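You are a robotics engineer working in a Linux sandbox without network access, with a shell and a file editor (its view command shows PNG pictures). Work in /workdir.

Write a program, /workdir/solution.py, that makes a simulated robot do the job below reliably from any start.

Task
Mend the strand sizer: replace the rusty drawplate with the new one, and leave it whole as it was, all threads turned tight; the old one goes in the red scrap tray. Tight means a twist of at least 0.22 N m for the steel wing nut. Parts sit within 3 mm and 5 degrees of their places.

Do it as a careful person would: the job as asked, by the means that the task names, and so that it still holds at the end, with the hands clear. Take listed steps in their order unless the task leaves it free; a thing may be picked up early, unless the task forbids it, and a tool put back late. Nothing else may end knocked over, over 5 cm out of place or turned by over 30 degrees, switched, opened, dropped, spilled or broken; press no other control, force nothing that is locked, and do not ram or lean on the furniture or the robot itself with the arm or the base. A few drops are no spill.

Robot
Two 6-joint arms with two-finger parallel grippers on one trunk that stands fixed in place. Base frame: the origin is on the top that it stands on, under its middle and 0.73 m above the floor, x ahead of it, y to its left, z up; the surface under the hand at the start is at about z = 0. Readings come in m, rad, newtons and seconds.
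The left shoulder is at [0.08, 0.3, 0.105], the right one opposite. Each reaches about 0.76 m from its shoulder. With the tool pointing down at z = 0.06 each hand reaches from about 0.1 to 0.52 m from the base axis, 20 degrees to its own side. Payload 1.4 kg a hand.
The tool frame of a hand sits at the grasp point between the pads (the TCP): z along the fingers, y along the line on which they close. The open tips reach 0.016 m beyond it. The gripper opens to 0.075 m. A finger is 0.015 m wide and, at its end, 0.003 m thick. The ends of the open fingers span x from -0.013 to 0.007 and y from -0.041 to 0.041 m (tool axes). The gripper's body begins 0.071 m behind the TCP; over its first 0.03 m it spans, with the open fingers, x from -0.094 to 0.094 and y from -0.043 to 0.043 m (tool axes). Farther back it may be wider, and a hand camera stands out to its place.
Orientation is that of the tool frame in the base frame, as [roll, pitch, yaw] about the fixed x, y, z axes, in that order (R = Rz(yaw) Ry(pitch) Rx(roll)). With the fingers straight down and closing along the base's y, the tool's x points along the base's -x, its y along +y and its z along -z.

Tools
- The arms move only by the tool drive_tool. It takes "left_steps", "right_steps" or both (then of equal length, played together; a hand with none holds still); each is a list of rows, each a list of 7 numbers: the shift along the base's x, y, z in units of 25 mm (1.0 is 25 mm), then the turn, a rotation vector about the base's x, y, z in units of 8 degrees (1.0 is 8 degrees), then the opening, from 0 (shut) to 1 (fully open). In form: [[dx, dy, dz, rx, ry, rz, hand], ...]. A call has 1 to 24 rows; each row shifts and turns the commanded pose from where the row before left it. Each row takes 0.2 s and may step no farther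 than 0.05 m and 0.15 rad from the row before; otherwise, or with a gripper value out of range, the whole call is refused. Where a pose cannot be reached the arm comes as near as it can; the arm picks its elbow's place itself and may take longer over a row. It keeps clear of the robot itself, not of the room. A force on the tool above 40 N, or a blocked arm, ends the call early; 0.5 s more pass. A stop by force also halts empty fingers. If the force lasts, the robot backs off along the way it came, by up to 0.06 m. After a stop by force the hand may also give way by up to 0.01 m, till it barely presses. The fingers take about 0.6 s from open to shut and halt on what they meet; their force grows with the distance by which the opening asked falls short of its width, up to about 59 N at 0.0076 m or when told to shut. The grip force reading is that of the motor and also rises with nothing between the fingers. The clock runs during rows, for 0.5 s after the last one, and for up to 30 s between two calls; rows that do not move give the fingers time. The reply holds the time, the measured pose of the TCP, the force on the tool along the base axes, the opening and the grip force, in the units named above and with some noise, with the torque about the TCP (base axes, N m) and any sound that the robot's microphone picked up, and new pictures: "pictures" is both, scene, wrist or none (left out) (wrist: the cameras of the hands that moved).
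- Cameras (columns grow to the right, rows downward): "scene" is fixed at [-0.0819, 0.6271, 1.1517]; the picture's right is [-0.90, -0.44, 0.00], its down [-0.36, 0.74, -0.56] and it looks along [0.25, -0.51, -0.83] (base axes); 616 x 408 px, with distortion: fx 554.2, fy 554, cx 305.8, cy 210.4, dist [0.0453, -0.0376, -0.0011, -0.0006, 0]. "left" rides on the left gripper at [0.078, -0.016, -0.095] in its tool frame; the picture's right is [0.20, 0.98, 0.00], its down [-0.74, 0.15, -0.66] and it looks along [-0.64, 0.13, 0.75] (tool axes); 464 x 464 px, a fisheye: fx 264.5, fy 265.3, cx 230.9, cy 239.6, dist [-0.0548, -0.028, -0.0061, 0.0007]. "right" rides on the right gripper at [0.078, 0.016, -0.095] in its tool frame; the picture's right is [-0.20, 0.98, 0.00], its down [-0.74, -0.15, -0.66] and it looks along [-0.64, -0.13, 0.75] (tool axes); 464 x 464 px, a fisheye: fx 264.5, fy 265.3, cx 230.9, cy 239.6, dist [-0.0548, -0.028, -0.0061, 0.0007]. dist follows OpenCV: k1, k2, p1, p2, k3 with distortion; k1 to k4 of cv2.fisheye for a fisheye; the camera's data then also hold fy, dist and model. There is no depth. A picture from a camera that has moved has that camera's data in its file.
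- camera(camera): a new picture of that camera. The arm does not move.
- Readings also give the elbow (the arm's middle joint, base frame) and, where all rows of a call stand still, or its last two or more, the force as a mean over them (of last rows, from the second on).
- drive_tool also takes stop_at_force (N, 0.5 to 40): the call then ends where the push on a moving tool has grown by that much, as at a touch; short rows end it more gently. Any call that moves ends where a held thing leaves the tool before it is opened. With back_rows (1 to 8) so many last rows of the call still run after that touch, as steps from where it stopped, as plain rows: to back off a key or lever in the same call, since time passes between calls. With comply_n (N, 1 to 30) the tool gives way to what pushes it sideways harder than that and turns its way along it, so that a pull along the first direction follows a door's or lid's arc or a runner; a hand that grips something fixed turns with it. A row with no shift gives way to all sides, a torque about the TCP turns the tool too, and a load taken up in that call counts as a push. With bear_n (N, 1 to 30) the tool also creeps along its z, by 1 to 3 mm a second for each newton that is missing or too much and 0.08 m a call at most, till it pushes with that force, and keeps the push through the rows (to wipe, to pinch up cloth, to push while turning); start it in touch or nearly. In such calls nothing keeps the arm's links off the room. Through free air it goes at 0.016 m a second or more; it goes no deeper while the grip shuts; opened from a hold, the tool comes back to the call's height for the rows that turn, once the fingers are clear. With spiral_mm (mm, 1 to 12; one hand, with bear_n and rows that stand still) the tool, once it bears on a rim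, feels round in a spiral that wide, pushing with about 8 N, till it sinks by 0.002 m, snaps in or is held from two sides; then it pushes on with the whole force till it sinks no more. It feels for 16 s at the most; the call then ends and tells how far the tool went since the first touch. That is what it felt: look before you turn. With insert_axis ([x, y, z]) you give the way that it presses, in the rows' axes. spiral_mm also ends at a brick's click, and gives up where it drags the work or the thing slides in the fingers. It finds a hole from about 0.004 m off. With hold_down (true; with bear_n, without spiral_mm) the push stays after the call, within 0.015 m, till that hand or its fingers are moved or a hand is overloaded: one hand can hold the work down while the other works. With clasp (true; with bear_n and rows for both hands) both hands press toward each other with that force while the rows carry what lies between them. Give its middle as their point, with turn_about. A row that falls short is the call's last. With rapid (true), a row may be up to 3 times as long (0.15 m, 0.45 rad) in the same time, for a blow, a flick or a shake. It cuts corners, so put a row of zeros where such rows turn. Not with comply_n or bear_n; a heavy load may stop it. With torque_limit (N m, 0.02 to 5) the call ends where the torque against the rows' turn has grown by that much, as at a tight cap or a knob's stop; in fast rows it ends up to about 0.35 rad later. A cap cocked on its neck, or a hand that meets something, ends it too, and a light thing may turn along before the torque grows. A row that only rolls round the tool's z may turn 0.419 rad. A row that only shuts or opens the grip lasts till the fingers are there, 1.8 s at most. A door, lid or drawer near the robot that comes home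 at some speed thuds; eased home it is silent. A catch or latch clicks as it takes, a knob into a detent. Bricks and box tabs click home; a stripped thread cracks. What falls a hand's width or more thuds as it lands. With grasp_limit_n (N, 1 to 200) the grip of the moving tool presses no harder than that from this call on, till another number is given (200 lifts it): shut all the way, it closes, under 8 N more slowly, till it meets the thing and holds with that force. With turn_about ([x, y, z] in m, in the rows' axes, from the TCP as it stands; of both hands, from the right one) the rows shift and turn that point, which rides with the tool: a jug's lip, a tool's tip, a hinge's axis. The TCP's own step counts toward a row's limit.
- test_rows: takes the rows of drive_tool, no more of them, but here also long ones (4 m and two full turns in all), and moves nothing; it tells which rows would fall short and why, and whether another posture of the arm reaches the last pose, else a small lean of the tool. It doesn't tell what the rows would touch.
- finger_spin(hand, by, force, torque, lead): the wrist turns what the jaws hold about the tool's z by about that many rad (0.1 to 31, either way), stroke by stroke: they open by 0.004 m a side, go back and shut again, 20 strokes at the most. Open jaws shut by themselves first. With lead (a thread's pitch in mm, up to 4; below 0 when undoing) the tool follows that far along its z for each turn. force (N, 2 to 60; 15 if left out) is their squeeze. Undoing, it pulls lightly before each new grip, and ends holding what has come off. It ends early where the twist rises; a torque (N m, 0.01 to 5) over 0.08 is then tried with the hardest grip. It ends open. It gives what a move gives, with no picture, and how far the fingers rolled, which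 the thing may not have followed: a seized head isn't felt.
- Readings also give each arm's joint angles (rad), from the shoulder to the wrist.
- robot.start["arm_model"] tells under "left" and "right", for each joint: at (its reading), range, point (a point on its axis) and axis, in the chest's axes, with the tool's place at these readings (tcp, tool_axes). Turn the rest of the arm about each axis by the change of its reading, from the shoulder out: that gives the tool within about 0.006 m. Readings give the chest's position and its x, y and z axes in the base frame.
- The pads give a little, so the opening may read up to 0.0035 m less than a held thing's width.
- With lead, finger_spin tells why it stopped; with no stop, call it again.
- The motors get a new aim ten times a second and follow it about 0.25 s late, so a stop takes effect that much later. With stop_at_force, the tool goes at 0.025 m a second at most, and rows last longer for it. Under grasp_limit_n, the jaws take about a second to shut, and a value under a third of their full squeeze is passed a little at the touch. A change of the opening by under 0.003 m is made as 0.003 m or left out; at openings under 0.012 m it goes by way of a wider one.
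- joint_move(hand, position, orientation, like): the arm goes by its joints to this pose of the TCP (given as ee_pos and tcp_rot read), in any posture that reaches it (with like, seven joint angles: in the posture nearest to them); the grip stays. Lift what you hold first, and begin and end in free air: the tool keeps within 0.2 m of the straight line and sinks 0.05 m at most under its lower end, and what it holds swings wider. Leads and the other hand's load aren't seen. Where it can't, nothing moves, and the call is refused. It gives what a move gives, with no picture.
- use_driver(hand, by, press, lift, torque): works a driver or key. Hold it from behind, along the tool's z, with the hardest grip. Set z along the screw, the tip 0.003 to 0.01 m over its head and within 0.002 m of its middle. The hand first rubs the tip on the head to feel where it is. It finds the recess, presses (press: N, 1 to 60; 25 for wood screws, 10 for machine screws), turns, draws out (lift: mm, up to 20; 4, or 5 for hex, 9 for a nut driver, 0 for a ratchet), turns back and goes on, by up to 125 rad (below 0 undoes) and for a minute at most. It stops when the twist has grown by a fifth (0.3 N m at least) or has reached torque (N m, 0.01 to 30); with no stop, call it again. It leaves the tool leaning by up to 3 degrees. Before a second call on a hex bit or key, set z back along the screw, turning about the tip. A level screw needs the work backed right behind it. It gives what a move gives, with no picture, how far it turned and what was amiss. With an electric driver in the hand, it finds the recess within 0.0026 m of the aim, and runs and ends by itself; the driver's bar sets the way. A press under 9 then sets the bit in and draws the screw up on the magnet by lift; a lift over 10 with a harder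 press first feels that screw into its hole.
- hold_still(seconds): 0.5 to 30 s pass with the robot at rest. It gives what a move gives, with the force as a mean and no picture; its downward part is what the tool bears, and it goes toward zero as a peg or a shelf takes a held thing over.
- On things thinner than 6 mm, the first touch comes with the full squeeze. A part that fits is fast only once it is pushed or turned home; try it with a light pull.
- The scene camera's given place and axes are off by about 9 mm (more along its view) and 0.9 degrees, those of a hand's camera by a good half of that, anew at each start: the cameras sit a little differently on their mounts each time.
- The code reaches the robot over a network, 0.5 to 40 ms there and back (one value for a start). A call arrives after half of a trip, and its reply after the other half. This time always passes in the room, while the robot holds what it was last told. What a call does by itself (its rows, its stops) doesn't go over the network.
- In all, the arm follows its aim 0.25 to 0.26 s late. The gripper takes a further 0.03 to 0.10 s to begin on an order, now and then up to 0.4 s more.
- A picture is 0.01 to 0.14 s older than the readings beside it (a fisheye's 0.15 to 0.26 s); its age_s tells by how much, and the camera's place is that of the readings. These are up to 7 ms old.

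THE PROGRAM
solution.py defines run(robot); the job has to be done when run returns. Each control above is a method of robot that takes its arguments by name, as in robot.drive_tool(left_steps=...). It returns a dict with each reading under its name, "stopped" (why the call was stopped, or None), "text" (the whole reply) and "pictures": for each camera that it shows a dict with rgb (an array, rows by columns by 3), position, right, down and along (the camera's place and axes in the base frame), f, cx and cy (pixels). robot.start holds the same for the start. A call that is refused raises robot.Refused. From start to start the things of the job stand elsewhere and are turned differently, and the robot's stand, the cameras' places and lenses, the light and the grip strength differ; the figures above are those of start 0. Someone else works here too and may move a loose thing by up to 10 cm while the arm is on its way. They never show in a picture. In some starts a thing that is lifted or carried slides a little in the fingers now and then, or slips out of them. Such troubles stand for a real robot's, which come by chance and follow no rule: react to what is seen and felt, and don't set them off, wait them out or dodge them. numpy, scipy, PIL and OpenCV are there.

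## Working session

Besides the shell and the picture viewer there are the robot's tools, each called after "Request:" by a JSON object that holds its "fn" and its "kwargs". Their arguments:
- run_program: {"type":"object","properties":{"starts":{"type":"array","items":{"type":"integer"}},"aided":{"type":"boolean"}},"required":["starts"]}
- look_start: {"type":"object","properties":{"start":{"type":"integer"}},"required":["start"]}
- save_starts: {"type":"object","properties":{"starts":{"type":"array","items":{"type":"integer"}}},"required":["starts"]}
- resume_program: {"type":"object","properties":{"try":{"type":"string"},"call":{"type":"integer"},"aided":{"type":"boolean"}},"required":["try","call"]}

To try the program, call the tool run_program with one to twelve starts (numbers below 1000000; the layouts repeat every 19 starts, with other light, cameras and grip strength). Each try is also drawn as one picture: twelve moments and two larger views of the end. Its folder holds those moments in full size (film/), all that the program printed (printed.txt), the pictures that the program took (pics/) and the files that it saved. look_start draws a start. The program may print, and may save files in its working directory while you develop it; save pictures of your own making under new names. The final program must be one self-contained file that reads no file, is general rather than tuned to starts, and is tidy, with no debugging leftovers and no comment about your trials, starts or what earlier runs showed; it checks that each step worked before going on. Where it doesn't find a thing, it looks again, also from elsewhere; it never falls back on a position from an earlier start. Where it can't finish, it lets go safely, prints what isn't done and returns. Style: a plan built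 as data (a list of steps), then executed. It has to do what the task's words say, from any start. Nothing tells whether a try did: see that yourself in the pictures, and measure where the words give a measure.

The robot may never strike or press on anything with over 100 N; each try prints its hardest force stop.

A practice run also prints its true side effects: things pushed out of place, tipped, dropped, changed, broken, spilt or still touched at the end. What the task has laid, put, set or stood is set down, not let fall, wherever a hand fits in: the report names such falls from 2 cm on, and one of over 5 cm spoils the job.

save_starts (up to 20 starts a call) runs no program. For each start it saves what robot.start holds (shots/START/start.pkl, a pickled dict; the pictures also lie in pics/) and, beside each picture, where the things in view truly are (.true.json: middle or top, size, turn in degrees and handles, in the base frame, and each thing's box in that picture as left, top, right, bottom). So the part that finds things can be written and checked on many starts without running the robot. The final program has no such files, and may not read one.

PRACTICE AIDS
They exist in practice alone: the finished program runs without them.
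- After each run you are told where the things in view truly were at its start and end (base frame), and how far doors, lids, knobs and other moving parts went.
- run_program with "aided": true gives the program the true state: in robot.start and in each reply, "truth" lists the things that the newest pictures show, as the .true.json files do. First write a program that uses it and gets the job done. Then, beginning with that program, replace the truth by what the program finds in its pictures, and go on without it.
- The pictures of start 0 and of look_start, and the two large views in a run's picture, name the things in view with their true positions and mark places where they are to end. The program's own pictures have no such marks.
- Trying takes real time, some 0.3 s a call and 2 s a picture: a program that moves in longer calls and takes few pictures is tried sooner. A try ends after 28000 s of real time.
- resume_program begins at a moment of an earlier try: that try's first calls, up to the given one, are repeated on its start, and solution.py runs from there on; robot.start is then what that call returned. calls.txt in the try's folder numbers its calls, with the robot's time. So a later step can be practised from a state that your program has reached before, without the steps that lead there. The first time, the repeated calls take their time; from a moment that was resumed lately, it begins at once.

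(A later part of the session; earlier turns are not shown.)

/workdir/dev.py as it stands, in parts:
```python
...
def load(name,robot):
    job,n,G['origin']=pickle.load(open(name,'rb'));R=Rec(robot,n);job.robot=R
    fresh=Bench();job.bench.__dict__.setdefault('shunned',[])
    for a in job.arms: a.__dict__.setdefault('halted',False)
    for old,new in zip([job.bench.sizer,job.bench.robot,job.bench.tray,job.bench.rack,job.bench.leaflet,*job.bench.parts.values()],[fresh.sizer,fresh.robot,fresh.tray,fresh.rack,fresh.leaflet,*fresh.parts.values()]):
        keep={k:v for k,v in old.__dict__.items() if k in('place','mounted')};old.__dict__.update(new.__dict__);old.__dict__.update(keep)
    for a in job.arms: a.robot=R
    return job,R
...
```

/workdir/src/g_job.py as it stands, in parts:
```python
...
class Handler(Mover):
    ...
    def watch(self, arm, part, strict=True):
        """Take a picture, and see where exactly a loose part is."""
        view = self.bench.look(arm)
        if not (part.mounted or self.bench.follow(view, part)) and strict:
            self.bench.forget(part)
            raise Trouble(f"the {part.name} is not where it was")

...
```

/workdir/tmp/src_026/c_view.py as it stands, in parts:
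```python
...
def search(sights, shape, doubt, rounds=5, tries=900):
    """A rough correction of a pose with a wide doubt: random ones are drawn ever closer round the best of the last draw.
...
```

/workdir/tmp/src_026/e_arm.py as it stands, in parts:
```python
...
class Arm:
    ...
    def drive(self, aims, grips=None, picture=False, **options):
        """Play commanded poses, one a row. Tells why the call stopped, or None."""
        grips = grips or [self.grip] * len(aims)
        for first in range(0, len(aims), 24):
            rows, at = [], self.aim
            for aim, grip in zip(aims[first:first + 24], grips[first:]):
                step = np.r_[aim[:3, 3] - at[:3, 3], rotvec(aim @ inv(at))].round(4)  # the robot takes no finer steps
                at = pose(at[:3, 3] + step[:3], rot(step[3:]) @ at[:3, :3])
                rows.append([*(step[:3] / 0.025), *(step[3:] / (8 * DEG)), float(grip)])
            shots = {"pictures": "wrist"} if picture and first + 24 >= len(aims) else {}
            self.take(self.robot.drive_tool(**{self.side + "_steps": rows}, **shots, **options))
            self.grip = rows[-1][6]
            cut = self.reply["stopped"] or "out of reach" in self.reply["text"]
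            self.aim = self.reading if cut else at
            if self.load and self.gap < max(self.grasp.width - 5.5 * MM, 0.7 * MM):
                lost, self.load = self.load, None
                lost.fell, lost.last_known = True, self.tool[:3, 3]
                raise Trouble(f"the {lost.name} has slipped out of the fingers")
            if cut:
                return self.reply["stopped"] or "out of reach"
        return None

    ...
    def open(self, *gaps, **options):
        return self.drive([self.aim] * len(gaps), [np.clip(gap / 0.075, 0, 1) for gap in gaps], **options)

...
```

View /workdir/tmp/s.png

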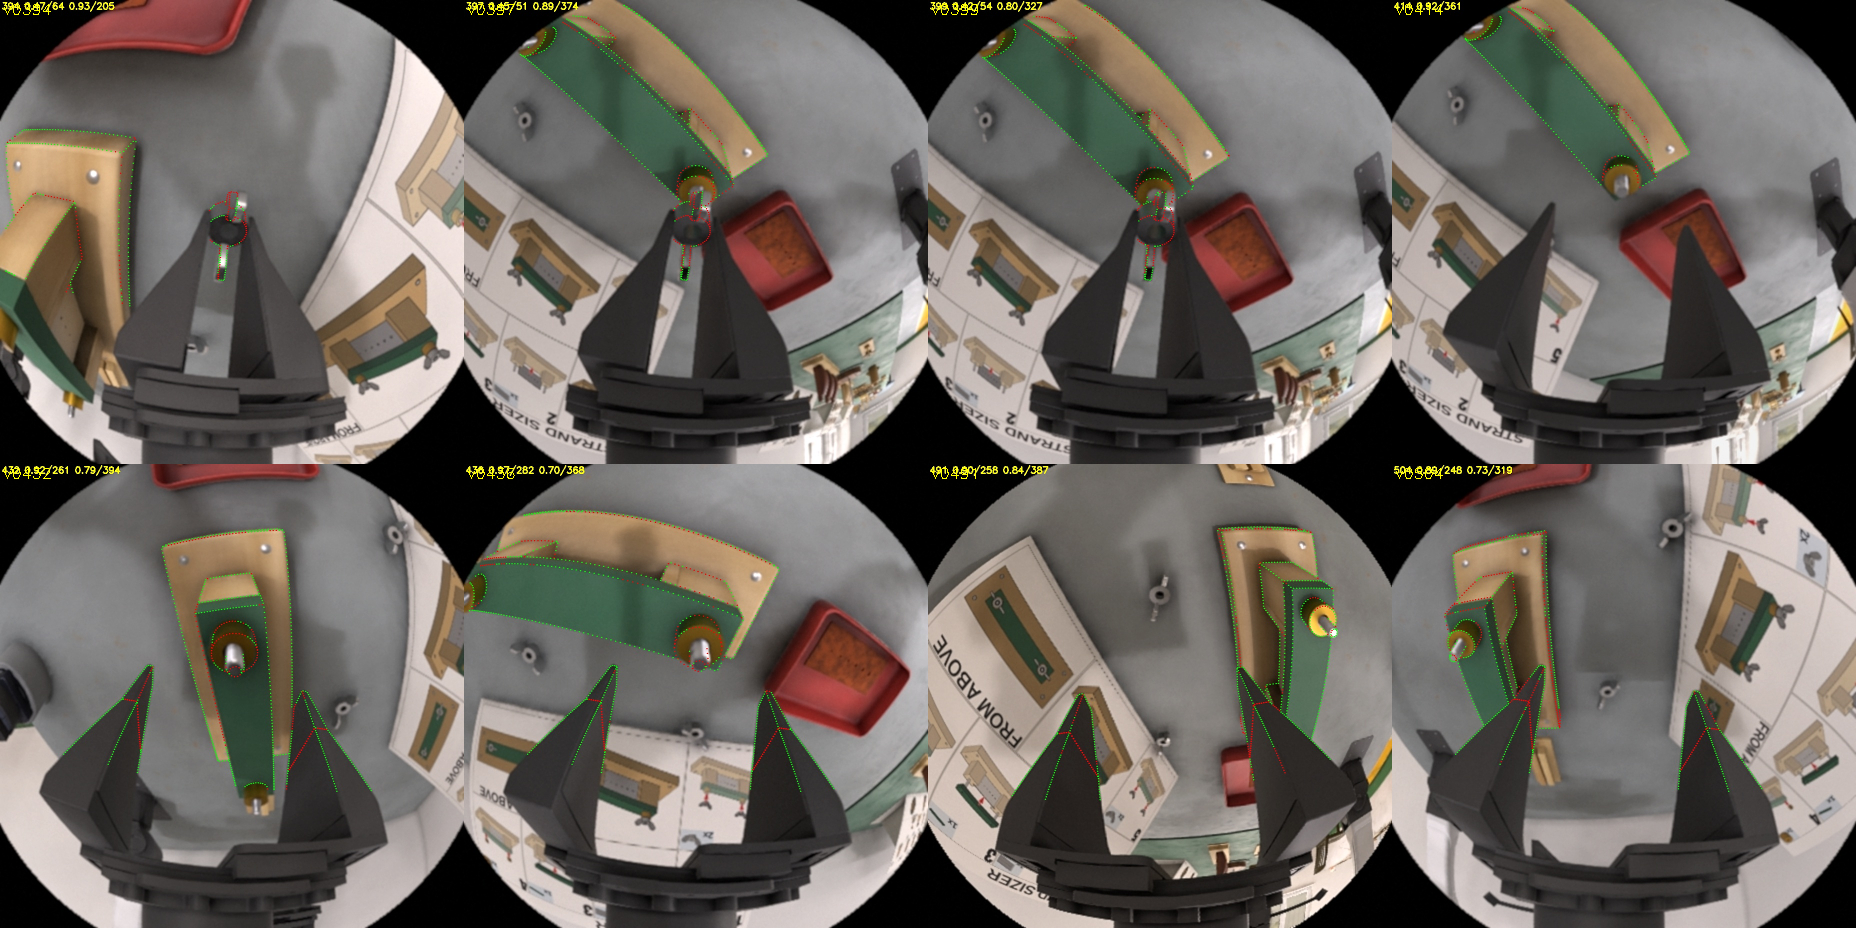

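```bash
cd /workdir; cat > tmp/held.py <<'E'
import glob,re,sys,numpy as np
np.set_printoptions(precision=1,suppress=True,linewidth=200)
num=lambda s:np.array([float(x) for x in s.split()])
E={}
for f in sorted(sum((glob.glob(f'runs/{r}_start*/out.txt') for r in sys.argv[1:]),[])):
    L=open(f).read().split('\n');step=''
    for i,l in enumerate(L):
        if l.startswith('=='): step=l;zs=[];seen=0
        name='nut' if 'screw_on' in step else 'collar' if 'put_on' in step and 'collar' in step else None
        if not name: continue
        m=re.search(r'follow #\d+ .* True \[(.*)\]',l)
        if m: zs.append(num(m[1])[2])
        m=re.search(r'felt (\S+) held \[(.*?)\].* at \[(.*)\]',l)
        if m and L[i+1].strip().startswith('truth') and num(m[3])[2]>110:
            at=num(m[3])[:3]+(0,0,11.5 if name=='nut' else 7.1)
            T=[np.array(t[1:4]) for t in eval(L[i+1].strip()[6:]) if name[-3:] in t[0]]
            if T:
                t=min(T,key=lambda t:np.linalg.norm(t-at))
                if np.linalg.norm(t-at)<15:
                    seen+=1
                    if seen==2:
                        E.setdefault(name,[]).append(at-t)
                        if name=='nut': print(f.split('/')[1],step[6:22],'follow z',np.array(zs),'held',num(m[2]),'err',at-t)
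for k,v in E.items(): print(k,np.mean(v,0),np.std(v,0),np.abs(v).max(0))
E
python3 tmp/held.py 025 027; cat src/c_view.py
```

```text
025_start100 screw_on left wi follow z [1.2 1.1] held [-0.7 -0.1 18.5] err [-0.5 -1.1  1.5]
025_start100 screw_on right w follow z [1.4 1.2] held [-1.3  0.1 19.5] err [ 1.2 -1.3  0.6]
025_start101 screw_on left wi follow z [1.1 0.9] held [-0.1 -0.1 19.5] err [0.2 0.2 1.7]
025_start101 screw_on right w follow z [1.4 1.3] held [ 0.5  0.3 18.8] err [ 1.5 -0.8  0.9]
025_start102 screw_on left wi follow z [-0.5 -0.5] held [ 0.6  0.1 20.2] err [ 0.5 -0.2 -0.1]
025_start102 screw_on right w follow z [1.  1.1] held [-0.3 -0.1 19.7] err [ 0.8 -0.7  0.4]
025_start103 screw_on left wi follow z [-0.5 -0.3] held [-0.  -0.2 19.6] err [-0.4  0.5 -0.6]
025_start103 screw_on right w follow z [1.6 1.4] held [-1.1  0.1 19.6] err [0.6 0.1 1.4]
025_start105 screw_on left wi follow z [-2.1 -1.9 13.9 14.2  3.4 -1.6 -1.3] held [-0.1  0.2 19.5] err [ 0.   1.3 -1.5]
025_start105 screw_on right w follow z [2.2 1.9] held [-0.6 -0.1 19.5] err [ 0.1 -1.   0.5]
025_start107 screw_on left wi follow z [-1.6 -1.6] held [-0.9 -0.1 19.7] err [-0.6  0.4  0.1]
025_start107 screw_on right w follow z [0.5 0.6] held [ 0.3  0.  19.2] err [-0.7  0.5 -0.9]
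025_start108 screw_on left wi follow z [ 1.4 -0.2] held [ 0.6  0.1 19.1] err [ 1.1 -1.3 -0.4]
025_start108 screw_on right w follow z [2. 2.] held [-0.1  0.2 19.9] err [ 0.5 -0.9  1.2]
025_start109 screw_on left wi follow z [0.1 0.2] held [ 0.5  0.6 19.3] err [-0.   1.1 -1.7]
025_start109 screw_on right w follow z [1.4 1.2] held [ 0.3  0.5 19.2] err [ 0.1 -1.2  1.7]
025_start110 screw_on left wi follow z [1.1 1.1] held [ 0.5  0.  19.3] err [ 0.7 -1.9  1.8]
025_start110 screw_on right w follow z [-0.3 -0.3] held [ 0.7 -0.1 19.7] err [ 0.   0.3 -0.5]
025_start111 screw_on left wi follow z [3. 3.] held [ 0.7 -0.2 21.1] err [0.2 0.2 1.7]
025_start111 screw_on right w follow z [2.5 2.4] held [-0.1  0.1 18.7] err [ 1.7 -1.1  2.2]
027_start113 screw_on left wi follow z [-2.7 -2.4] held [ 0.2 -0.8 19.2] err [ 2.4  1.6 -3.1]
027_start120 screw_on left wi follow z [-3.4 -2.9] held [-0.7  0.4 19.5] err [ 0.7  1.7 -2.5]
027_start120 screw_on right w follow z [1.3 1.3] held [-0.9  0.1 18.6] err [-0.8 -0.4  0.3]
027_start121 screw_on left wi follow z [1.3 0.7] held [-0.4  0.1 20.1] err [ 0.9 -0.6 -0.7]
027_start121 screw_on right w follow z [1.1 0.9] held [-0.1  0.3 20. ] err [ 1.  -1.6  2.1]
027_start122 screw_on left wi follow z [0.8 0.9] held [ 0.8 -0.1 20.4] err [-0.5  0.5 -0.8]
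027_start122 screw_on right w follow z [1.8 1.6] held [ 0.4  0.4 19.2] err [ 0.5 -1.1  1.2]
027_start126 screw_on left wi follow z [1. 1.] held [ 0.4 -0.1 19. ] err [-2.1 -0.8  1.9]
027_start126 screw_on right w follow z [2.5 2.5] held [-1.1 -0.  19.5] err [ 0.9 -0.8  1.1]
027_start127 screw_on left wi follow z [1.8 1.7] held [ 0.5  0.3 19.6] err [ 0.7 -0.3  0.9]
027_start127 screw_on right w follow z [0.5 0.5] held [ 0.5  0.3 19.8] err [ 0.6 -1.1  0.2]
027_start128 screw_on left wi follow z [2.5 2.3] held [-1.2 -0.  20.3] err [-0.6  0.2  1.2]
027_start128 screw_on right w follow z [0.7 0.7] held [-0.2  0.4 19.4] err [-0.4 -1.3  0.2]
027_start129 screw_on left wi follow z [0.2 0.1] held [-0.6  0.2 19.9] err [ 1.5 -0.3  0.7]
027_start129 screw_on right w follow z [2.  1.8] held [-0.4  0.1 19.4] err [ 1.4 -2.1  2.2]
027_start130 screw_on left wi follow z [-0.1 -0.2] held [ 0.1  0.1 18.8] err [ 0.1  0.9 -0.4]
027_start130 screw_on right w follow z [1.8 1.7] held [-0.6  0.3 19.6] err [ 0.7 -0.9  1. ]
027_start131 screw_on left wi follow z [1.3 1.2] held [-0.2 -0.4 19.5] err [-0.5  0.4  1.9]
027_start131 screw_on right w follow z [2.8 2.5] held [ 0.   0.5 19.4] err [ 1.1 -1.4  2.2]
027_start132 screw_on left wi follow z [2.  2.1] held [-0.3 -0.1 19.4] err [-0.5 -1.1  2.1]
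027_start132 screw_on right w follow z [1.5 1.4] held [ 0.3  0.2 18.9] err [ 1.2 -1.2  2. ]
027_start133 screw_on left wi follow z [0.6 0.6] held [-0.3  0.1 20.9] err [-0.6  0.1  0.9]
027_start133 screw_on right w follow z [0.7 0.4] held [ 0.1 -0.1 18.4] err [ 0.8 -0.4  0.8]
collar [ 0.4  0.1 -0.3] [0.4 0.4 0.8] [1.3 1.  2.4]
nut [ 0.4 -0.4  0.6] [0.8 0.9 1.3] [2.4 2.1 3.1]
from b_solids import *  # dev


# ---------------------------------------------------------------- pictures

CELL, SPAN = 2.5 * MM, 0.55
GRID = np.stack(np.meshgrid(*[np.arange(-SPAN, SPAN, CELL)] * 2, [0.0]), axis=-1)[:, :, 0]


class View:
    """One picture with its lens. `pose` and `doubt` tell where the camera was, `blinds` what is in its way."""

    def __init__(self, shot):
        self.fisheye = shot.get("model") == "fisheye"
        self.focal = np.array([shot["f"], shot.get("fy", shot["f"])])
        self.centre = np.array([shot["cx"], shot["cy"]])
        self.dist = np.array(shot.get("dist", np.zeros(5)), float)
        axes = np.column_stack([shot["right"], shot["down"], shot["along"]])
        self.read = pose(shot["position"], Rotation.from_matrix(axes).as_matrix())
        self.pose, self.doubt, self.blinds = self.read, spread(10 * MM, DEG), []
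        self.rgb = np.asarray(shot["rgb"], np.float32)
        self.size = np.array(self.rgb.shape[1::-1])
        lit = (cv2.blur(self.rgb.max(2), (5, 5)) > 14).astype(np.uint8)
        rim = cv2.convexHull(cv2.findNonZero(lit))
        self.field = cv2.erode(cv2.fillConvexPoly(np.zeros_like(lit), rim, 1), np.ones((11, 11), np.uint8),
                               borderValue=0)
        self.rgb *= 110 / np.median(self.rgb[self.field > 0])
        logs = np.log(cv2.GaussianBlur(self.rgb, (0, 0), 0.8) + 8)
        self.tint = np.dstack([logs[..., 0] - logs[..., 1], logs[..., 2] - logs[..., 1]])
        self.tint -= np.median(self.tint[self.field > 0], axis=0).clip(-0.45, 0.45)
        self.smooth = cv2.GaussianBlur(self.rgb, (0, 0), 0.6)

    def project(self, points):
        """Pixels of points that are given in the camera's frame."""
        k, flat, depth = self.dist, points[..., :2], points[..., 2:]
        if self.fisheye:
            radius = np.linalg.norm(flat, axis=-1, keepdims=True) + 1e-12
            angle = np.minimum(np.arctan2(radius, depth), 1.3)
            flat = flat / radius * angle * np.polyval([*k[3::-1], 1], angle ** 2)
        else:
            flat = flat / np.maximum(depth, 1e-3)
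            square = np.minimum((flat ** 2).sum(-1, keepdims=True), 1)
            flat = (flat * (np.polyval([k[4], k[1], k[0], 1], square) + 2 * (flat @ k[[3, 2]])[..., None])
                    + square * k[[3, 2]])
        return flat * self.focal + self.centre

    def rays(self, pixels):
        undo = cv2.fisheye.undistortPoints if self.fisheye else cv2.undistortPoints
        flat = undo(((pixels - self.centre) / self.focal).reshape(-1, 1, 2), np.eye(3), self.dist)
        return unit(np.column_stack([flat.reshape(-1, 2), np.ones(len(flat))]))

    @staticmethod
    def sample(image, pixels):
        grid = pixels.reshape(-1, pixels.shape[-2], 2).astype(np.float32)
        values = cv2.remap(image, grid, None, cv2.INTER_LINEAR, borderMode=cv2.BORDER_REPLICATE)
        return values.reshape(pixels.shape[:-1] + image.shape[2:])

    def shows(self, pixels):
        return (self.sample(self.field, pixels) > 0) & (abs(pixels / self.size - 0.5) < 0.495).all(-1)

    def coloured(self, colour):
        """Which pixels have one of the bright colours."""
        tint = np.array(TINT[colour])
        share = self.tint @ tint / (tint @ tint)
        aside = abs(self.tint @ (tint[::-1] * [1, -1])) / (tint @ tint)
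        return ((share > 0.5) & (aside < 0.3 * share + 0.05)).astype(np.uint8)

    def among(self, things):
        """The shapes that may be in the way, with their poses in the camera's frame."""
        return self.blinds + [(thing.shape, inv(self.pose) @ thing.place) for thing in things]

    def overhead(self, image, height=0.0):
        """An image of this view, laid on a level plane and seen from above, on the cells of GRID."""
        seen = carry(inv(self.pose), GRID + EZ * height)
        pixels = self.project(seen)
        return self.sample(image, pixels) * (self.shows(pixels) & (seen[..., 2] > 0.5 * np.linalg.norm(seen, axis=-1)))


def cast(things, rays):
    """Depth and colour of what rays from the camera meet; things are (shape, pose in the camera's frame)."""
    depth, colour = np.full(len(rays), np.inf), np.zeros(len(rays), int)
    for shape, place in things:
        reach, piece = shape.cast(inv(place)[:3, 3], rays @ place[:3, :3])
        colour = np.where(reach < depth, shape.colour[piece], colour)
        depth = np.minimum(depth, reach)
    return depth, colour


class Outline:
    """Points on the edges of a shape that the camera should see, and the colours on their two sides."""

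    def __init__(self, view, shape, place, others=(), most=1000, margin=3.0):
        edges, share = shape.outline(inv(place)[:3, 3], 2.5 / view.focal[0], most)
        a, b = shape.corners[shape.ends[edges, 0]], shape.corners[shape.ends[edges, 1]]
        points = a + share[:, None] * (b - a)
        seen = carry(place, points)
        pixels = view.project(seen)
        along = unit(view.project(carry(place, points + 0.2 * MM * unit(b - a))) - pixels)
        across = along[:, ::-1] * [-1, 1]
        keep = view.shows(pixels) & (seen[:, 2] > 0.01) if len(edges) else np.zeros(0, bool)
        colours = np.zeros((2, len(edges)), int)
        if keep.any():
            things, distance = [(shape, place), *others], np.linalg.norm(seen, axis=1)
            keep &= cast(things, unit(seen))[0] > distance - 0.5 * MM
            for side, sign in enumerate((-1, 1)):
                colours[side] = cast(things, view.rays(pixels + sign * 1.2 * across))[1]
                if others:
                    keep &= cast(others, view.rays(pixels + sign * margin * across))[0] > distance - 6 * MM
        self.view, self.edges, self.share = view, edges[keep], share[keep]
        self.points, self.across, self.colours = points[keep], across[keep], colours[:, keep]
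        mirror, black = (self.colours == COLOURS.index(colour) for colour in ("steel", "black"))
        self.step = (TINTS[self.colours[1]] - TINTS[self.colours[0]]) * ~(mirror | black).any(0)[:, None]
        self.rise = black[0] * 1.0 - black[1]
        self.border = self.colours[0] != self.colours[1]

    def pixels(self, place):
        return self.view.project(carry(place, self.points))

    def profile(self, image, pixels, offsets):
        along = self.across[:, ::-1] * [-1, 1]
        line = pixels[:, None] + offsets[:, None] * self.across[:, None]
        return sum(self.view.sample(image, line + t * along[:, None]) for t in (-1.3, 0, 1.3)) / 3

    def evidence(self, pixels, reach):
        """For offsets across each edge point: how much the picture there looks like that edge (0 to 1)."""
        offsets = np.arange(-reach - 2, reach + 2.1, 0.5)
        rgb, tint = (self.profile(image, pixels, offsets) for image in (self.view.smooth, self.view.tint))
        slope = rgb[:, 6:-2] - rgb[:, 2:-6]
        level = (rgb[:, 8:] + rgb[:, :-8]).mean(2) / 2
        contrast = np.linalg.norm(slope, axis=2) / (level + 30)
        score = contrast / (contrast + 0.25)
        size = np.linalg.norm(self.step, axis=1)
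        agree = ((tint[:, 8:] - tint[:, :-8]) * self.step[:, None]).sum(2) / (size[:, None] ** 2 + 1e-6)
        score = np.where(size[:, None] > 0.2, (0.4 + 0.6 * score) * (agree * 1.6).clip(0, 1), 0.8 * score)
        score *= (self.rise[:, None] * slope.sum(2) >= 0) | (size[:, None] > 0.2)
        return offsets[4:-4], score, contrast

    def find(self, pixels, reach):
        """Offset (px) of the picture's edge from each point, and the trust in it."""
        offsets, score, contrast = self.evidence(pixels, reach + 0.5)
        peak = (contrast[:, 1:-1] >= contrast[:, :-2]) & (contrast[:, 1:-1] > contrast[:, 2:])
        merit = peak * score[:, 1:-1] * np.exp(-0.5 * (offsets[1:-1] / (0.8 * reach)) ** 2)
        rows, best = np.arange(len(pixels)), merit.argmax(1) + 1
        before, at, after = (contrast[rows, best + k] for k in (-1, 0, 1))
        fine = (0.25 * (before - after) / np.minimum(before - 2 * at + after, -1e-6)).clip(-0.25, 0.25)
        trust = np.where(merit.max(1) > 0, ((score[rows, best] - 0.12) / 0.4).clip(0, 1), 0)
        return offsets[best] + fine, trust

    def slopes(self, place):
        """How each point's offset changes with a small motion of the shape in its own frame."""
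        here = self.pixels(place)
        return np.column_stack([((self.pixels(place @ motion(d)) - here) * self.across).sum(1)
                                for d in np.eye(6) * 1e-5]) / 1e-5


class Fit:
    """Moves a shape till its edges lie on the picture's. `doubt` is the covariance of its pose (own frame)."""

    def __init__(self, view, shape, place, doubt, others=(), reaches=(8, 5, 3, 2, 1.5)):
        start, stiff = place, np.linalg.inv(doubt)
        self.place, self.info, self.match, self.firm, self.count = place, np.zeros((6, 6)), 0.0, 0.0, 0
        for reach in reaches:
            self.outline = line = Outline(view, shape, place, others, margin=min(reach, 4) + 1)
            if len(line.points) < 8:
                return
            found, trust = line.find(line.pixels(place), reach)
            slopes, astray = line.slopes(place), six_of(inv(start) @ place)
            step = np.zeros(6)
            for scale in np.maximum(reach * np.array([0.7, 0.5, 0.35, 0.25, 0.25]), 0.45):
                weight = trust / (1 + ((found - slopes @ step) / scale) ** 2) ** 2 / max(1.5, reach) ** 2
                info = slopes.T @ (weight[:, None] * slopes)
                step = np.linalg.solve(info + stiff, slopes.T @ (weight * found) - stiff @ astray)
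            place = place @ motion(step)
        self.miss, self.trust = found - slopes @ step, trust
        self.good = (abs(self.miss) < 0.9) & (trust > 0.2)
        self.place, self.info, self.count = place, info, int(self.good.sum())
        self.match = self.good[line.border].mean() if line.border.any() else 0.0
        pull = slopes[line.border, :3] ** 2
        self.firm = (self.good[line.border] @ pull / (pull.sum(0) + 1e-3 * pull.sum() + 1e-9)).min()


def spread(shift, turn):
    return np.diag(np.r_[np.broadcast_to(shift, 3), np.broadcast_to(turn, 3)] ** 2)


def adjoint(frame):
    """Maps a small motion given in `frame` to the same motion given in its parent."""
    turn, out = frame[:3, :3], np.zeros((6, 6))
    out[:3, :3] = out[3:, 3:] = turn
    out[:3, 3:] = np.cross(frame[:3, 3], turn.T).T
    return out


def moved_doubt(frame, doubt):
    return adjoint(frame) @ doubt @ adjoint(frame).T


def likeness(line, places, width=None):
    """How well an outline lies on the picture at each of many poses; the closer the poses, the finer the test."""
    view = line.view
    pixels = view.project(np.einsum("nij,mj->nmi", places[:, :3, :3], line.points) + places[:, None, :3, 3])
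    width = width or np.clip(0.5 * (pixels * line.across).sum(2).std(0).mean(), 1.5, 9)
    out, back = pixels + width * line.across, pixels - width * line.across
    size = (line.step ** 2).sum(1)
    tinted = size > 0.04
    score = np.zeros(pixels.shape[:2])
    if tinted.any():
        change = view.sample(view.tint, out[:, tinted]) - view.sample(view.tint, back[:, tinted])
        score[:, tinted] = (1.4 * (change * line.step[tinted]).sum(2) / size[tinted]).clip(0, 1)
    if not tinted.all():
        a, b = (view.sample(view.smooth, side[:, ~tinted]).mean(2) for side in (out, back))
        change = (a - b) / ((a + b) / 2 + 30)
        change = np.where(line.rise[~tinted] != 0, change * line.rise[~tinted], 0.6 * abs(change)).clip(0)
        score[:, ~tinted] = change / (change + 0.15)
    return score.mean(1)


def search(sights, shape, doubt, rounds=5, tries=900):
    """A rough correction of a pose with a wide doubt: random ones are drawn ever closer round the best of the last draw.

    A sight is a view, the shape's pose in the frame of its camera, and the other things in that frame.
    """
    chance = np.random.default_rng(0)
    stiff, mean, scatter = np.linalg.inv(doubt), np.zeros(6), doubt
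    for _ in range(rounds):
        lines = [(Outline(view, shape, place @ motion(mean), others, most=400), place) for view, place, others in sights]
        lines = [(line, place) for line, place in lines if len(line.points) >= 8]
        if not lines:
            break
        for _ in range(2):
            sixes = mean + chance.standard_normal((tries, 6)) @ np.linalg.cholesky(scatter).T
            moves = np.tile(np.eye(4), (tries, 1, 1))
            moves[:, :3, 3], moves[:, :3, :3] = sixes[:, :3], rot(sixes[:, 3:])
            score = np.mean([likeness(line, place @ moves) for line, place in lines], axis=0)
            best = sixes[np.argsort(0.002 * ((sixes @ stiff) * sixes).sum(1) - score)[:tries // 25]]
            mean, scatter = best[:tries // 75].mean(0), 1.3 * np.cov(best.T) + 1e-4 * doubt
    return motion(mean)
```

```bash
cd /workdir; cat > tmp/zs.py <<'E'
import glob,re,sys,numpy as np
np.set_printoptions(precision=1,suppress=True,linewidth=200)
num=lambda s:np.array([float(x) for x in s.split()])
E={}
for f in sorted(sum((glob.glob(f'runs/{r}_start*/out.txt') for r in sys.argv[1:]),[])):
    L=open(f).read().split('\n');step='';loc=None
    for i,l in enumerate(L):
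        if l.startswith('=='): step=l
        m=re.search(r'look \d+ .*located (\S+)',l)
        if m: loc=m[1]
        m=re.search(r'follow #\d+ \S+ (.*) True \[(.*)\]',l)
        if m and abs(num(m[2])[2])<7 and abs(num(m[2])[3:5]).max()<5: E.setdefault(('follow',m[1].split()[-1],loc),[]).append(num(m[2])[2])
        m=re.search(r'lower #\d+ .* above (\S+) tool \[(.*?)\]',l)
        if m and num(m[2])[2]<30: E.setdefault(('lower',step.split(' call')[0].split()[-1],loc),[]).append(float(m[1]))
for k,v in sorted(E.items()): print(k,len(v),np.mean(v).round(2),np.std(v).round(2),np.min(v),np.max(v))
E
python3 tmp/zs.py 025 027; cat tmp/z.py; cat tmp/ident.py | head -50; cat drops.py; cat tmp/force.py
```

```text
('follow', 'bar', 'False') 1 0.37 0.0 0.37 0.37
('follow', 'bar', 'True') 67 1.32 0.97 -1.8 3.36
('follow', 'collar', 'False') 73 0.12 1.3 -3.2 5.12
('follow', 'collar', 'True') 63 0.49 0.88 -1.2 2.58
('follow', 'nut', 'False') 15 0.8 1.76 -1.65 4.37
('follow', 'nut', 'True') 120 1.04 1.25 -3.36 3.15
('follow', 'plate', 'False') 33 6.26 0.35 5.69 6.91
('follow', 'plate', 'True') 1 4.35 0.0 4.35 4.35
('follow', 'tray', 'False') 23 -2.7 1.53 -6.68 0.13
('lower', 'bar', 'True') 22 1.76 0.89 0.4 5.0
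('lower', 'collar', 'False') 11 0.31 1.92 -2.5 3.5
('lower', 'collar', 'True') 33 0.41 0.99 -1.3 3.1
('lower', 'nut', 'False') 3 1.77 1.25 0.1 3.1
('lower', 'nut', 'True') 44 1.56 1.24 -1.7 4.4
import sys; sys.path.insert(0,'/workdir')
from dv import *
from f_bench import *
def vload(p):
    d=pickle.load(open(p,'rb'));v=View(d['shot']);v.pose,v.doubt=d['pose'],d['doubt'];v.blinds=[(fingers(d['gap']),d['hand']),(PALM,d['hand'])];v.d=d;return v
def crop(im,c,r,s): 
    c=np.round(np.array(c)*s).astype(int)+r*s;return np.ascontiguousarray(cv2.copyMakeBorder(im,*[r*s]*4,0)[c[1]-r*s:c[1]+r*s,c[0]-r*s:c[0]+r*s])
if __name__=='__main__':
    ims=[]
    for n in (20,23,25,83,86,93):
        v=vload(f'runs/017_start3/views/{n:04d}.pkl');d=v.d
        P=d['hand']@d['held'] if d['load'] else inv(v.pose)@d['places']['right wing nut']
        ims.append(crop(canvas(v,5),v.project(carry(P,[0,0,.012])),58,5))
    sheet(ims,'tmp/a.png',3)
from dd import *
import f_bench
from f_bench import *
from lost import bench_of
def desc(P): return f'tilt {np.degrees(np.arccos(P[2,2])):3.0f} yaw {np.degrees(heading(P[:3,0])):4.0f}'
if __name__=='__main__':
    ims=[];f_bench.DEBUG=len(sys.argv)>2
    for x in drops():
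        if not x['part'].endswith(sys.argv[1]) or len(x['views'])<4 or (len(sys.argv)>2 and x['s']!=sys.argv[2]): continue
        c=np.array(x['truth']['at']);vs=[vw(x,n) for n in x['views'][3:6]];b=bench_of(vs[0],x['part']);part=b.parts[x['part']];b.racked=False
        b.bare[:]=np.linalg.norm(GRID+[.05,0,0],axis=2)<.3
        row=[];at=None
        for v in [vw(x,n) for n in x['views'][:3]]+vs:
            o=b.oddities(v,part);d=[np.linalg.norm((p-c)[:2])<.35*part.size.max()+.012 for m,p in o]
            false=max([m for (m,p),g in zip(o,d) if not g],default=0)*1e6
            row.append(f"{o[d.index(True)][0]*1e6:.0f}/{false:.0f}" if True in d else f"-/{false:.0f}")
            if True in d and (at is None or v is vs[0]): at=o[d.index(True)][1]
        print(x['s'],x['part'][:5],f"t{x['truth']['tilt']}",*row,end=' | ')
        if at is None: print('no candidate');continue
        t0=time.time();ok=b.identify(vs,part,b.guesses(part,at))
        if not ok: print('NOT FOUND',(at-c)*1000);continue
        m,fit=b.last;P=part.place;mid=carry(P,part.middle)
        print(f"cand {((at-c)[:2]*1000).round()} {desc(P)} err {((mid-c)*1000).round(1)} merit {m:.2f} match {fit.match:.2f} {time.time()-t0:.0f}s")
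        v=fit.outline.view;z=3 if part.round else 1;im=canvas(v,z);drawfit(im,fit,z,1);ims.append(label(crop(im,v.project(carry(inv(v.pose),c)),150//z,z),x['s']))
    sheet(ims,'tmp/a.png',6)
"""dev: let parts go in mid air or on their side, and let the plan recover"""
import dev
from dev import *
def hook(schedule,seed):
    """schedule: {step index: 'drop'|'tip'}"""
    rng=np.random.default_rng(seed)
    def before(job,i):
        for a in job.arms: a.__dict__.pop('drive',None)
        for k in ('stance','set_down'): job.__dict__.pop(k,None)
        kind=schedule.get(i)
        if kind=='drop':
            for arm in job.arms:
                def drive(aims,grips=None,arm=arm,**k):
                    if arm.load and np.linalg.norm((aims[-1]-arm.aim)[:2,3])>.03:
                        for a in job.arms: a.__dict__.pop('drive',None)
                        row=int(rng.integers(0,max(1,len(aims)-1)));aims=aims[:row+1]+aims[row:row+1]*6
                        grips=[arm.grip]*row+[(arm.grasp.width+.012)/.075]*3+[0]*4
                        print('LET GO',arm.load.name,'row',row)
                    return Arm.drive(arm,aims,grips,**k)
                arm.drive=drive
        if kind=='tip':
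            name=PLAN[i][1]
            def set_down(arm,place):
                del job.set_down
                part=arm.load;base=place@inv(arm.held);lean=(78 if name=='clamp bar' else 70)*DEG
                opts=[]
                for s in (-1,1):
                  for h in (.012,.02,.03,.045):
                    t=shifted(base,EZ*h)@pose(turn=rot(EX*s*lean));pts=swept([t],arm.gap+.02)
                    if pts[:,2].min()>.002 and job.bench.clearance(pts,part)>.01 and arm.strain(t)<.01: opts.append((h,t));break
                if not opts: print('NO TIP');return Handler.set_down(job,arm,place)
                t=min(opts,key=lambda o:o[0])[1]
                print('TIP',name,t[2,3]);arm.move(shifted(t,EZ*.02),t);arm.load=None;arm.open(arm.grasp.width+.012,arm.grasp.width+.02)
                clear=shifted(arm.tool,t[:3,2]*(-.04,-.04,0)+EZ*.003);arm.move(clear,shifted(clear,EZ*.02),shifted(levelled(clear),EZ*.045));arm.load=part;arm.open(0,0)
            job.set_down=set_down
    return before
"""dev: force plate troubles"""
import dev, drops
from dev import *
def hook(kind):
    def before(job,i):
        for k in ('insert','aim'): job.__dict__.pop(k,None)
        if i!=7: return
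        if kind=='trouble':
            def insert(arm,roll=0.0):
                del job.insert
                raise Trouble('FORCED')
            job.insert=insert
        else:
            n=[0]
            def aim(arm,place,aside=0.0):
                n[0]+=1
                if n[0]<=3: print('FORCED aside',kind);aside=kind
                return Handler.aim(arm,place,aside)
            job.aim=aim
    return before
```

```bash
cd /workdir; for r in 019 020 021 023 024 025 026 027; do for d in runs/${r}_start*; do f=$d/out.txt; [ -f $f ] || f=$d/printed.txt; t=$(grep -h "^Trouble: .*\(slipped\|not where\)" $f | sed 's/Trouble: the //; s/ has slipped out of the fingers/ SLIP/; s/ is not where it was/ moved/' | tr '\n' ';'); g=$(grep -c "LET GO\|TIP " $f); echo "${d#runs/} forced=$g $t"; done; done | awk '{n++} NF>2{print} END{print n" runs"}'
```

```text
023_start76 forced=0 new plate moved;
023_start77 forced=0 clamp bar SLIP;
023_start80 forced=2 right wing nut SLIP;right collar SLIP;
023_start83 forced=3 left wing nut SLIP;left collar SLIP;clamp bar moved;clamp bar moved;clamp bar moved;clamp bar moved;clamp bar moved;clamp bar moved;clamp bar moved;clamp bar moved;
023_start85 forced=3 right wing nut SLIP;right wing nut moved;right wing nut moved;rusty plate SLIP;left collar SLIP;
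024_start88 forced=1 rusty plate SLIP;
024_start89 forced=2 right collar SLIP;clamp bar SLIP;
024_start90 forced=1 right wing nut SLIP;right wing nut moved;
024_start91 forced=1 clamp bar SLIP;
024_start92 forced=2 right collar SLIP;right collar moved;
024_start93 forced=2 left wing nut SLIP;left collar SLIP;
024_start94 forced=0 new plate moved;new plate moved;new plate moved;new plate moved;new plate moved;new plate moved;
024_start95 forced=2 rusty plate SLIP;left collar SLIP;
024_start96 forced=2 clamp bar SLIP;clamp bar SLIP;
024_start98 forced=0 new plate SLIP;
024_start99 forced=0 new plate SLIP;new plate SLIP;
025_start102 forced=0 left collar SLIP;clamp bar moved;
025_start104 forced=1 right wing nut SLIP;
025_start105 forced=2 clamp bar SLIP;left wing nut SLIP;
025_start106 forced=0 left collar moved;
025_start109 forced=0 right collar moved;
026_start112 forced=0 rusty plate moved;
026_start113 forced=0 left wing nut moved;
026_start115 forced=0 clamp bar moved;
026_start121 forced=0 rusty plate SLIP;rusty plate moved;
027_start113 forced=0 right collar SLIP;
027_start122 forced=0 right collar SLIP;
027_start128 forced=0 clamp bar moved;
027_start130 forced=0 clamp bar moved;
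74 runs
```

```bash
cd /workdir; cat src/a_geom.py src/b_solids.py src/head.txt; python3 - <<'E'
import pickle,numpy as np
s=pickle.load(open('runs/027_start113/log.pkl','rb'))[0][2]
m=s['arm_model']['left']
for k in m: print(k,np.round(m[k],3).tolist())
E
```

```text
from contextlib import suppress
from copy import copy
from itertools import chain, product

import cv2
import numpy as np
from scipy.spatial import ConvexHull
from scipy.spatial.transform import Rotation

MM = 0.001
DEG = np.pi / 180
EX, EY, EZ = np.eye(3)


# ---------------------------------------------------------------- rigid motions

def rot(vector):
    return Rotation.from_rotvec(np.array(vector, float)).as_matrix()


def rotvec(matrix):
    return Rotation.from_matrix(matrix[:3, :3]).as_rotvec()


def pose(at=(0, 0, 0), turn=None):
    out = np.eye(4)
    out[:3, 3] = at
    if turn is not None:
        out[:3, :3] = turn[:3, :3]
    return out


def inv(frame):
    return pose(-frame[:3, :3].T @ frame[:3, 3], frame[:3, :3].T)


def carry(frame, points):
    return np.asarray(points, float) @ frame[:3, :3].T + frame[:3, 3]


def motion(six):
    """The rigid motion of a shift and a rotation vector."""
    return pose(six[:3], rot(six[3:]))


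def six_of(frame):
    return np.r_[frame[:3, 3], rotvec(frame)]


def apart(one, other, lever):
    """How far two poses are from each other, with 1 rad counted as `lever`."""
    return np.linalg.norm(six_of(inv(one) @ other) * np.repeat([1, lever], 3))


def spin(angle):
    return pose(turn=rot(EZ * angle))


def shifted(frame, by):
    return pose(frame[:3, 3] + by, frame)


def unit(vector):
    return vector / (np.linalg.norm(vector, axis=-1, keepdims=True) + 1e-12)


def wrap(angle, period=2 * np.pi):
    return (angle + period / 2) % period - period / 2


def slant(frame):
    """The angle between a frame's z and the vertical."""
    return np.arccos(min(abs(frame[2, 2]), 1))


def tipping(place):
    """The angle by which a frame's z has turned away from pointing up."""
    return np.arccos(place[2, 2].clip(-1, 1))


def upright(place):
    """A pose turned the shortest way till its z points up."""
    return pose(place[:3, 3], rot(unit(np.cross(place[:3, 2], EZ)) * tipping(place)) @ place[:3, :3])


def levelled(tool):
    """A tool pose turned about its own x till the fingers close along a level line."""
    return tool @ pose(turn=rot(EX * np.arctan2(tool[2, 1], -tool[2, 2])))


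def heading(vector):
    return np.arctan2(vector[1], vector[0])


def tilt(lean, toward):
    """The turn that makes downward fingers lean toward a heading."""
    return rot(lean * np.array([np.sin(toward), -np.cos(toward), 0]))


def downward(at, yaw, lean=0.0, toward=0.0):
    """A tool pose with the fingers down and the camera looking along `yaw`; the fingers may lean."""
    return pose(at, tilt(lean, toward) @ rot(EZ * yaw) @ np.diag([-1.0, 1, -1]))
from a_geom import *  # dev


# ---------------------------------------------------------------- solids

# Colours as (log red/green, log blue/green), which shadows hardly change.
TINT = {"grey": (0, 0), "steel": (0, 0), "black": (0, 0), "wood": (0.26, -0.45), "green": (-0.45, -0.30),
        "brass": (0.25, -1.20), "rust": (0.80, -0.55), "red": (1.05, -0.10)}
COLOURS = list(TINT)
TINTS = np.array(list(TINT.values()), float)


class Shape:
    """A rigid thing made of convex pieces, each given by its corners (mm) and its colour."""

    def __init__(self, *pieces):
        self.pieces = pieces
        planes, starts, ends, sides, owner = [], [], [], [], []
        count = 0
        for index, (corners, _) in enumerate(pieces):
            hull = ConvexHull(np.asarray(corners, float) * MM)
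            starts.append(sum(map(len, planes)))
            planes.append(np.unique(hull.equations.round(7), axis=0))
            for face, others in enumerate(hull.neighbors):
                for k, other in enumerate(others):
                    normals = hull.equations[[face, other], :3]
                    if other > face and normals[0] @ normals[1] < 0.99999:
                        ends.append(np.delete(hull.simplices[face], k) + count)
                        sides.append(normals)
                        owner.append(index)
            count += len(corners)
        self.corners = np.vstack([corners for corners, _ in pieces]) * MM
        self.planes, self.starts = np.vstack(planes), np.array(starts)
        self.ends, self.sides, self.owner = np.array(ends), np.array(sides), np.array(owner)
        self.sharp = (self.sides[:, 0] * self.sides[:, 1]).sum(1) < 0.6
        self.colour = np.array([COLOURS.index(colour) for _, colour in pieces])

    def cast(self, eye, rays):
        """How far each ray goes before it meets the shape, and the piece that it meets."""
        slope = rays @ self.planes[:, :3].T
        reach = -(self.planes[:, :3] @ eye + self.planes[:, 3]) / np.where(abs(slope) < 1e-9, 1e-9, slope)
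        enter = np.maximum.reduceat(np.where(slope < 0, reach, -np.inf), self.starts, axis=1)
        leave = np.minimum.reduceat(np.where(slope >= 0, reach, np.inf), self.starts, axis=1)
        depth = np.where((enter < leave) & (enter > 0), enter, np.inf)
        return depth.min(1), depth.argmin(1)

    def holds(self, points, depth=0.0):
        """Which points are inside the shape, at least this deep."""
        return (np.maximum.reduceat(points @ self.planes[:, :3].T + self.planes[:, 3], self.starts, axis=1) < -depth).any(1)

    def outline(self, eye, spacing, most):
        """Sample the edges that face the eye, at least `spacing` rad apart: edge numbers and shares along them."""
        a, b = self.corners[self.ends[:, 0]], self.corners[self.ends[:, 1]]
        facing = (self.sides * (eye - a)[:, None]).sum(2) > 0
        drawn = np.flatnonzero((facing[:, 0] != facing[:, 1]) | (self.sharp & facing[:, 0]))
        seen = np.linalg.norm(unit(a - eye) - unit(b - eye), axis=1)[drawn]
        counts = np.ceil(seen / max(spacing, seen.sum() / most) - 0.25).astype(int)
        edges = np.repeat(drawn, counts)
        order = np.arange(len(edges)) - np.repeat(np.cumsum(counts) - counts, counts)
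        return edges, (order + 0.5) / np.repeat(counts, counts)


def box(xs, ys, zs):
    return [(x, y, z) for x in xs for y in ys for z in zs]


def drum(radius, zs, y=0.0, sides=16):
    angles = np.arange(sides) * 2 * np.pi / sides
    return [(radius * np.cos(a), y + radius * np.sin(a), z) for z in zs for a in angles]


def both(size):
    return -size, size
"""Mend the strand sizer: swap its rusty drawplate for the new one, and put the old one in the scrap tray.

The job is the list PLAN at the end of this file. Things are found by fitting simple solids to the edges in the
hand cameras' pictures. The sizer serves as a landmark, from which each arm learns how far off its readings are.
"""
at [0.005, 0.434, 0.0, 1.269, 1.436, 1.569, 0.007]
range [[-2.583, 3.019], [-1.536, 2.059], [0.0, 0.0], [0.035, 3.054], [-1.536, 1.536], [0.035, 3.107], [-2.059, 2.059]]
point [[0.06, 0.3, -0.041], [0.08, 0.3, 0.0], [0.08, 0.3, 0.0], [0.191, 0.299, 0.24], [0.442, 0.298, 0.267], [0.482, 0.298, 0.193], [0.442, 0.298, 0.157]]
axis [[0.0, 0.0, -1.0], [0.005, 1.0, 0.0], [0.0, 0.0, 0.0], [0.005, 1.0, 0.0], [0.005, 1.0, 0.0], [1.0, -0.005, 0.003], [-0.003, 0.002, 1.0]]Traceback (most recent call last):
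  File "<stdin>", line 4, in <module>
    return _wrapfunc(a, 'round', decimals=decimals, out=out)
    return _wrapit(obj, method, *args, **kwds)
    result = getattr(arr, method)(*args, **kwds)
numpy._core._exceptions._UFuncOutputCastingError: Cannot cast ufunc 'multiply' output from dtype('float64') to dtype('bool') with casting rule 'same_kind'
```

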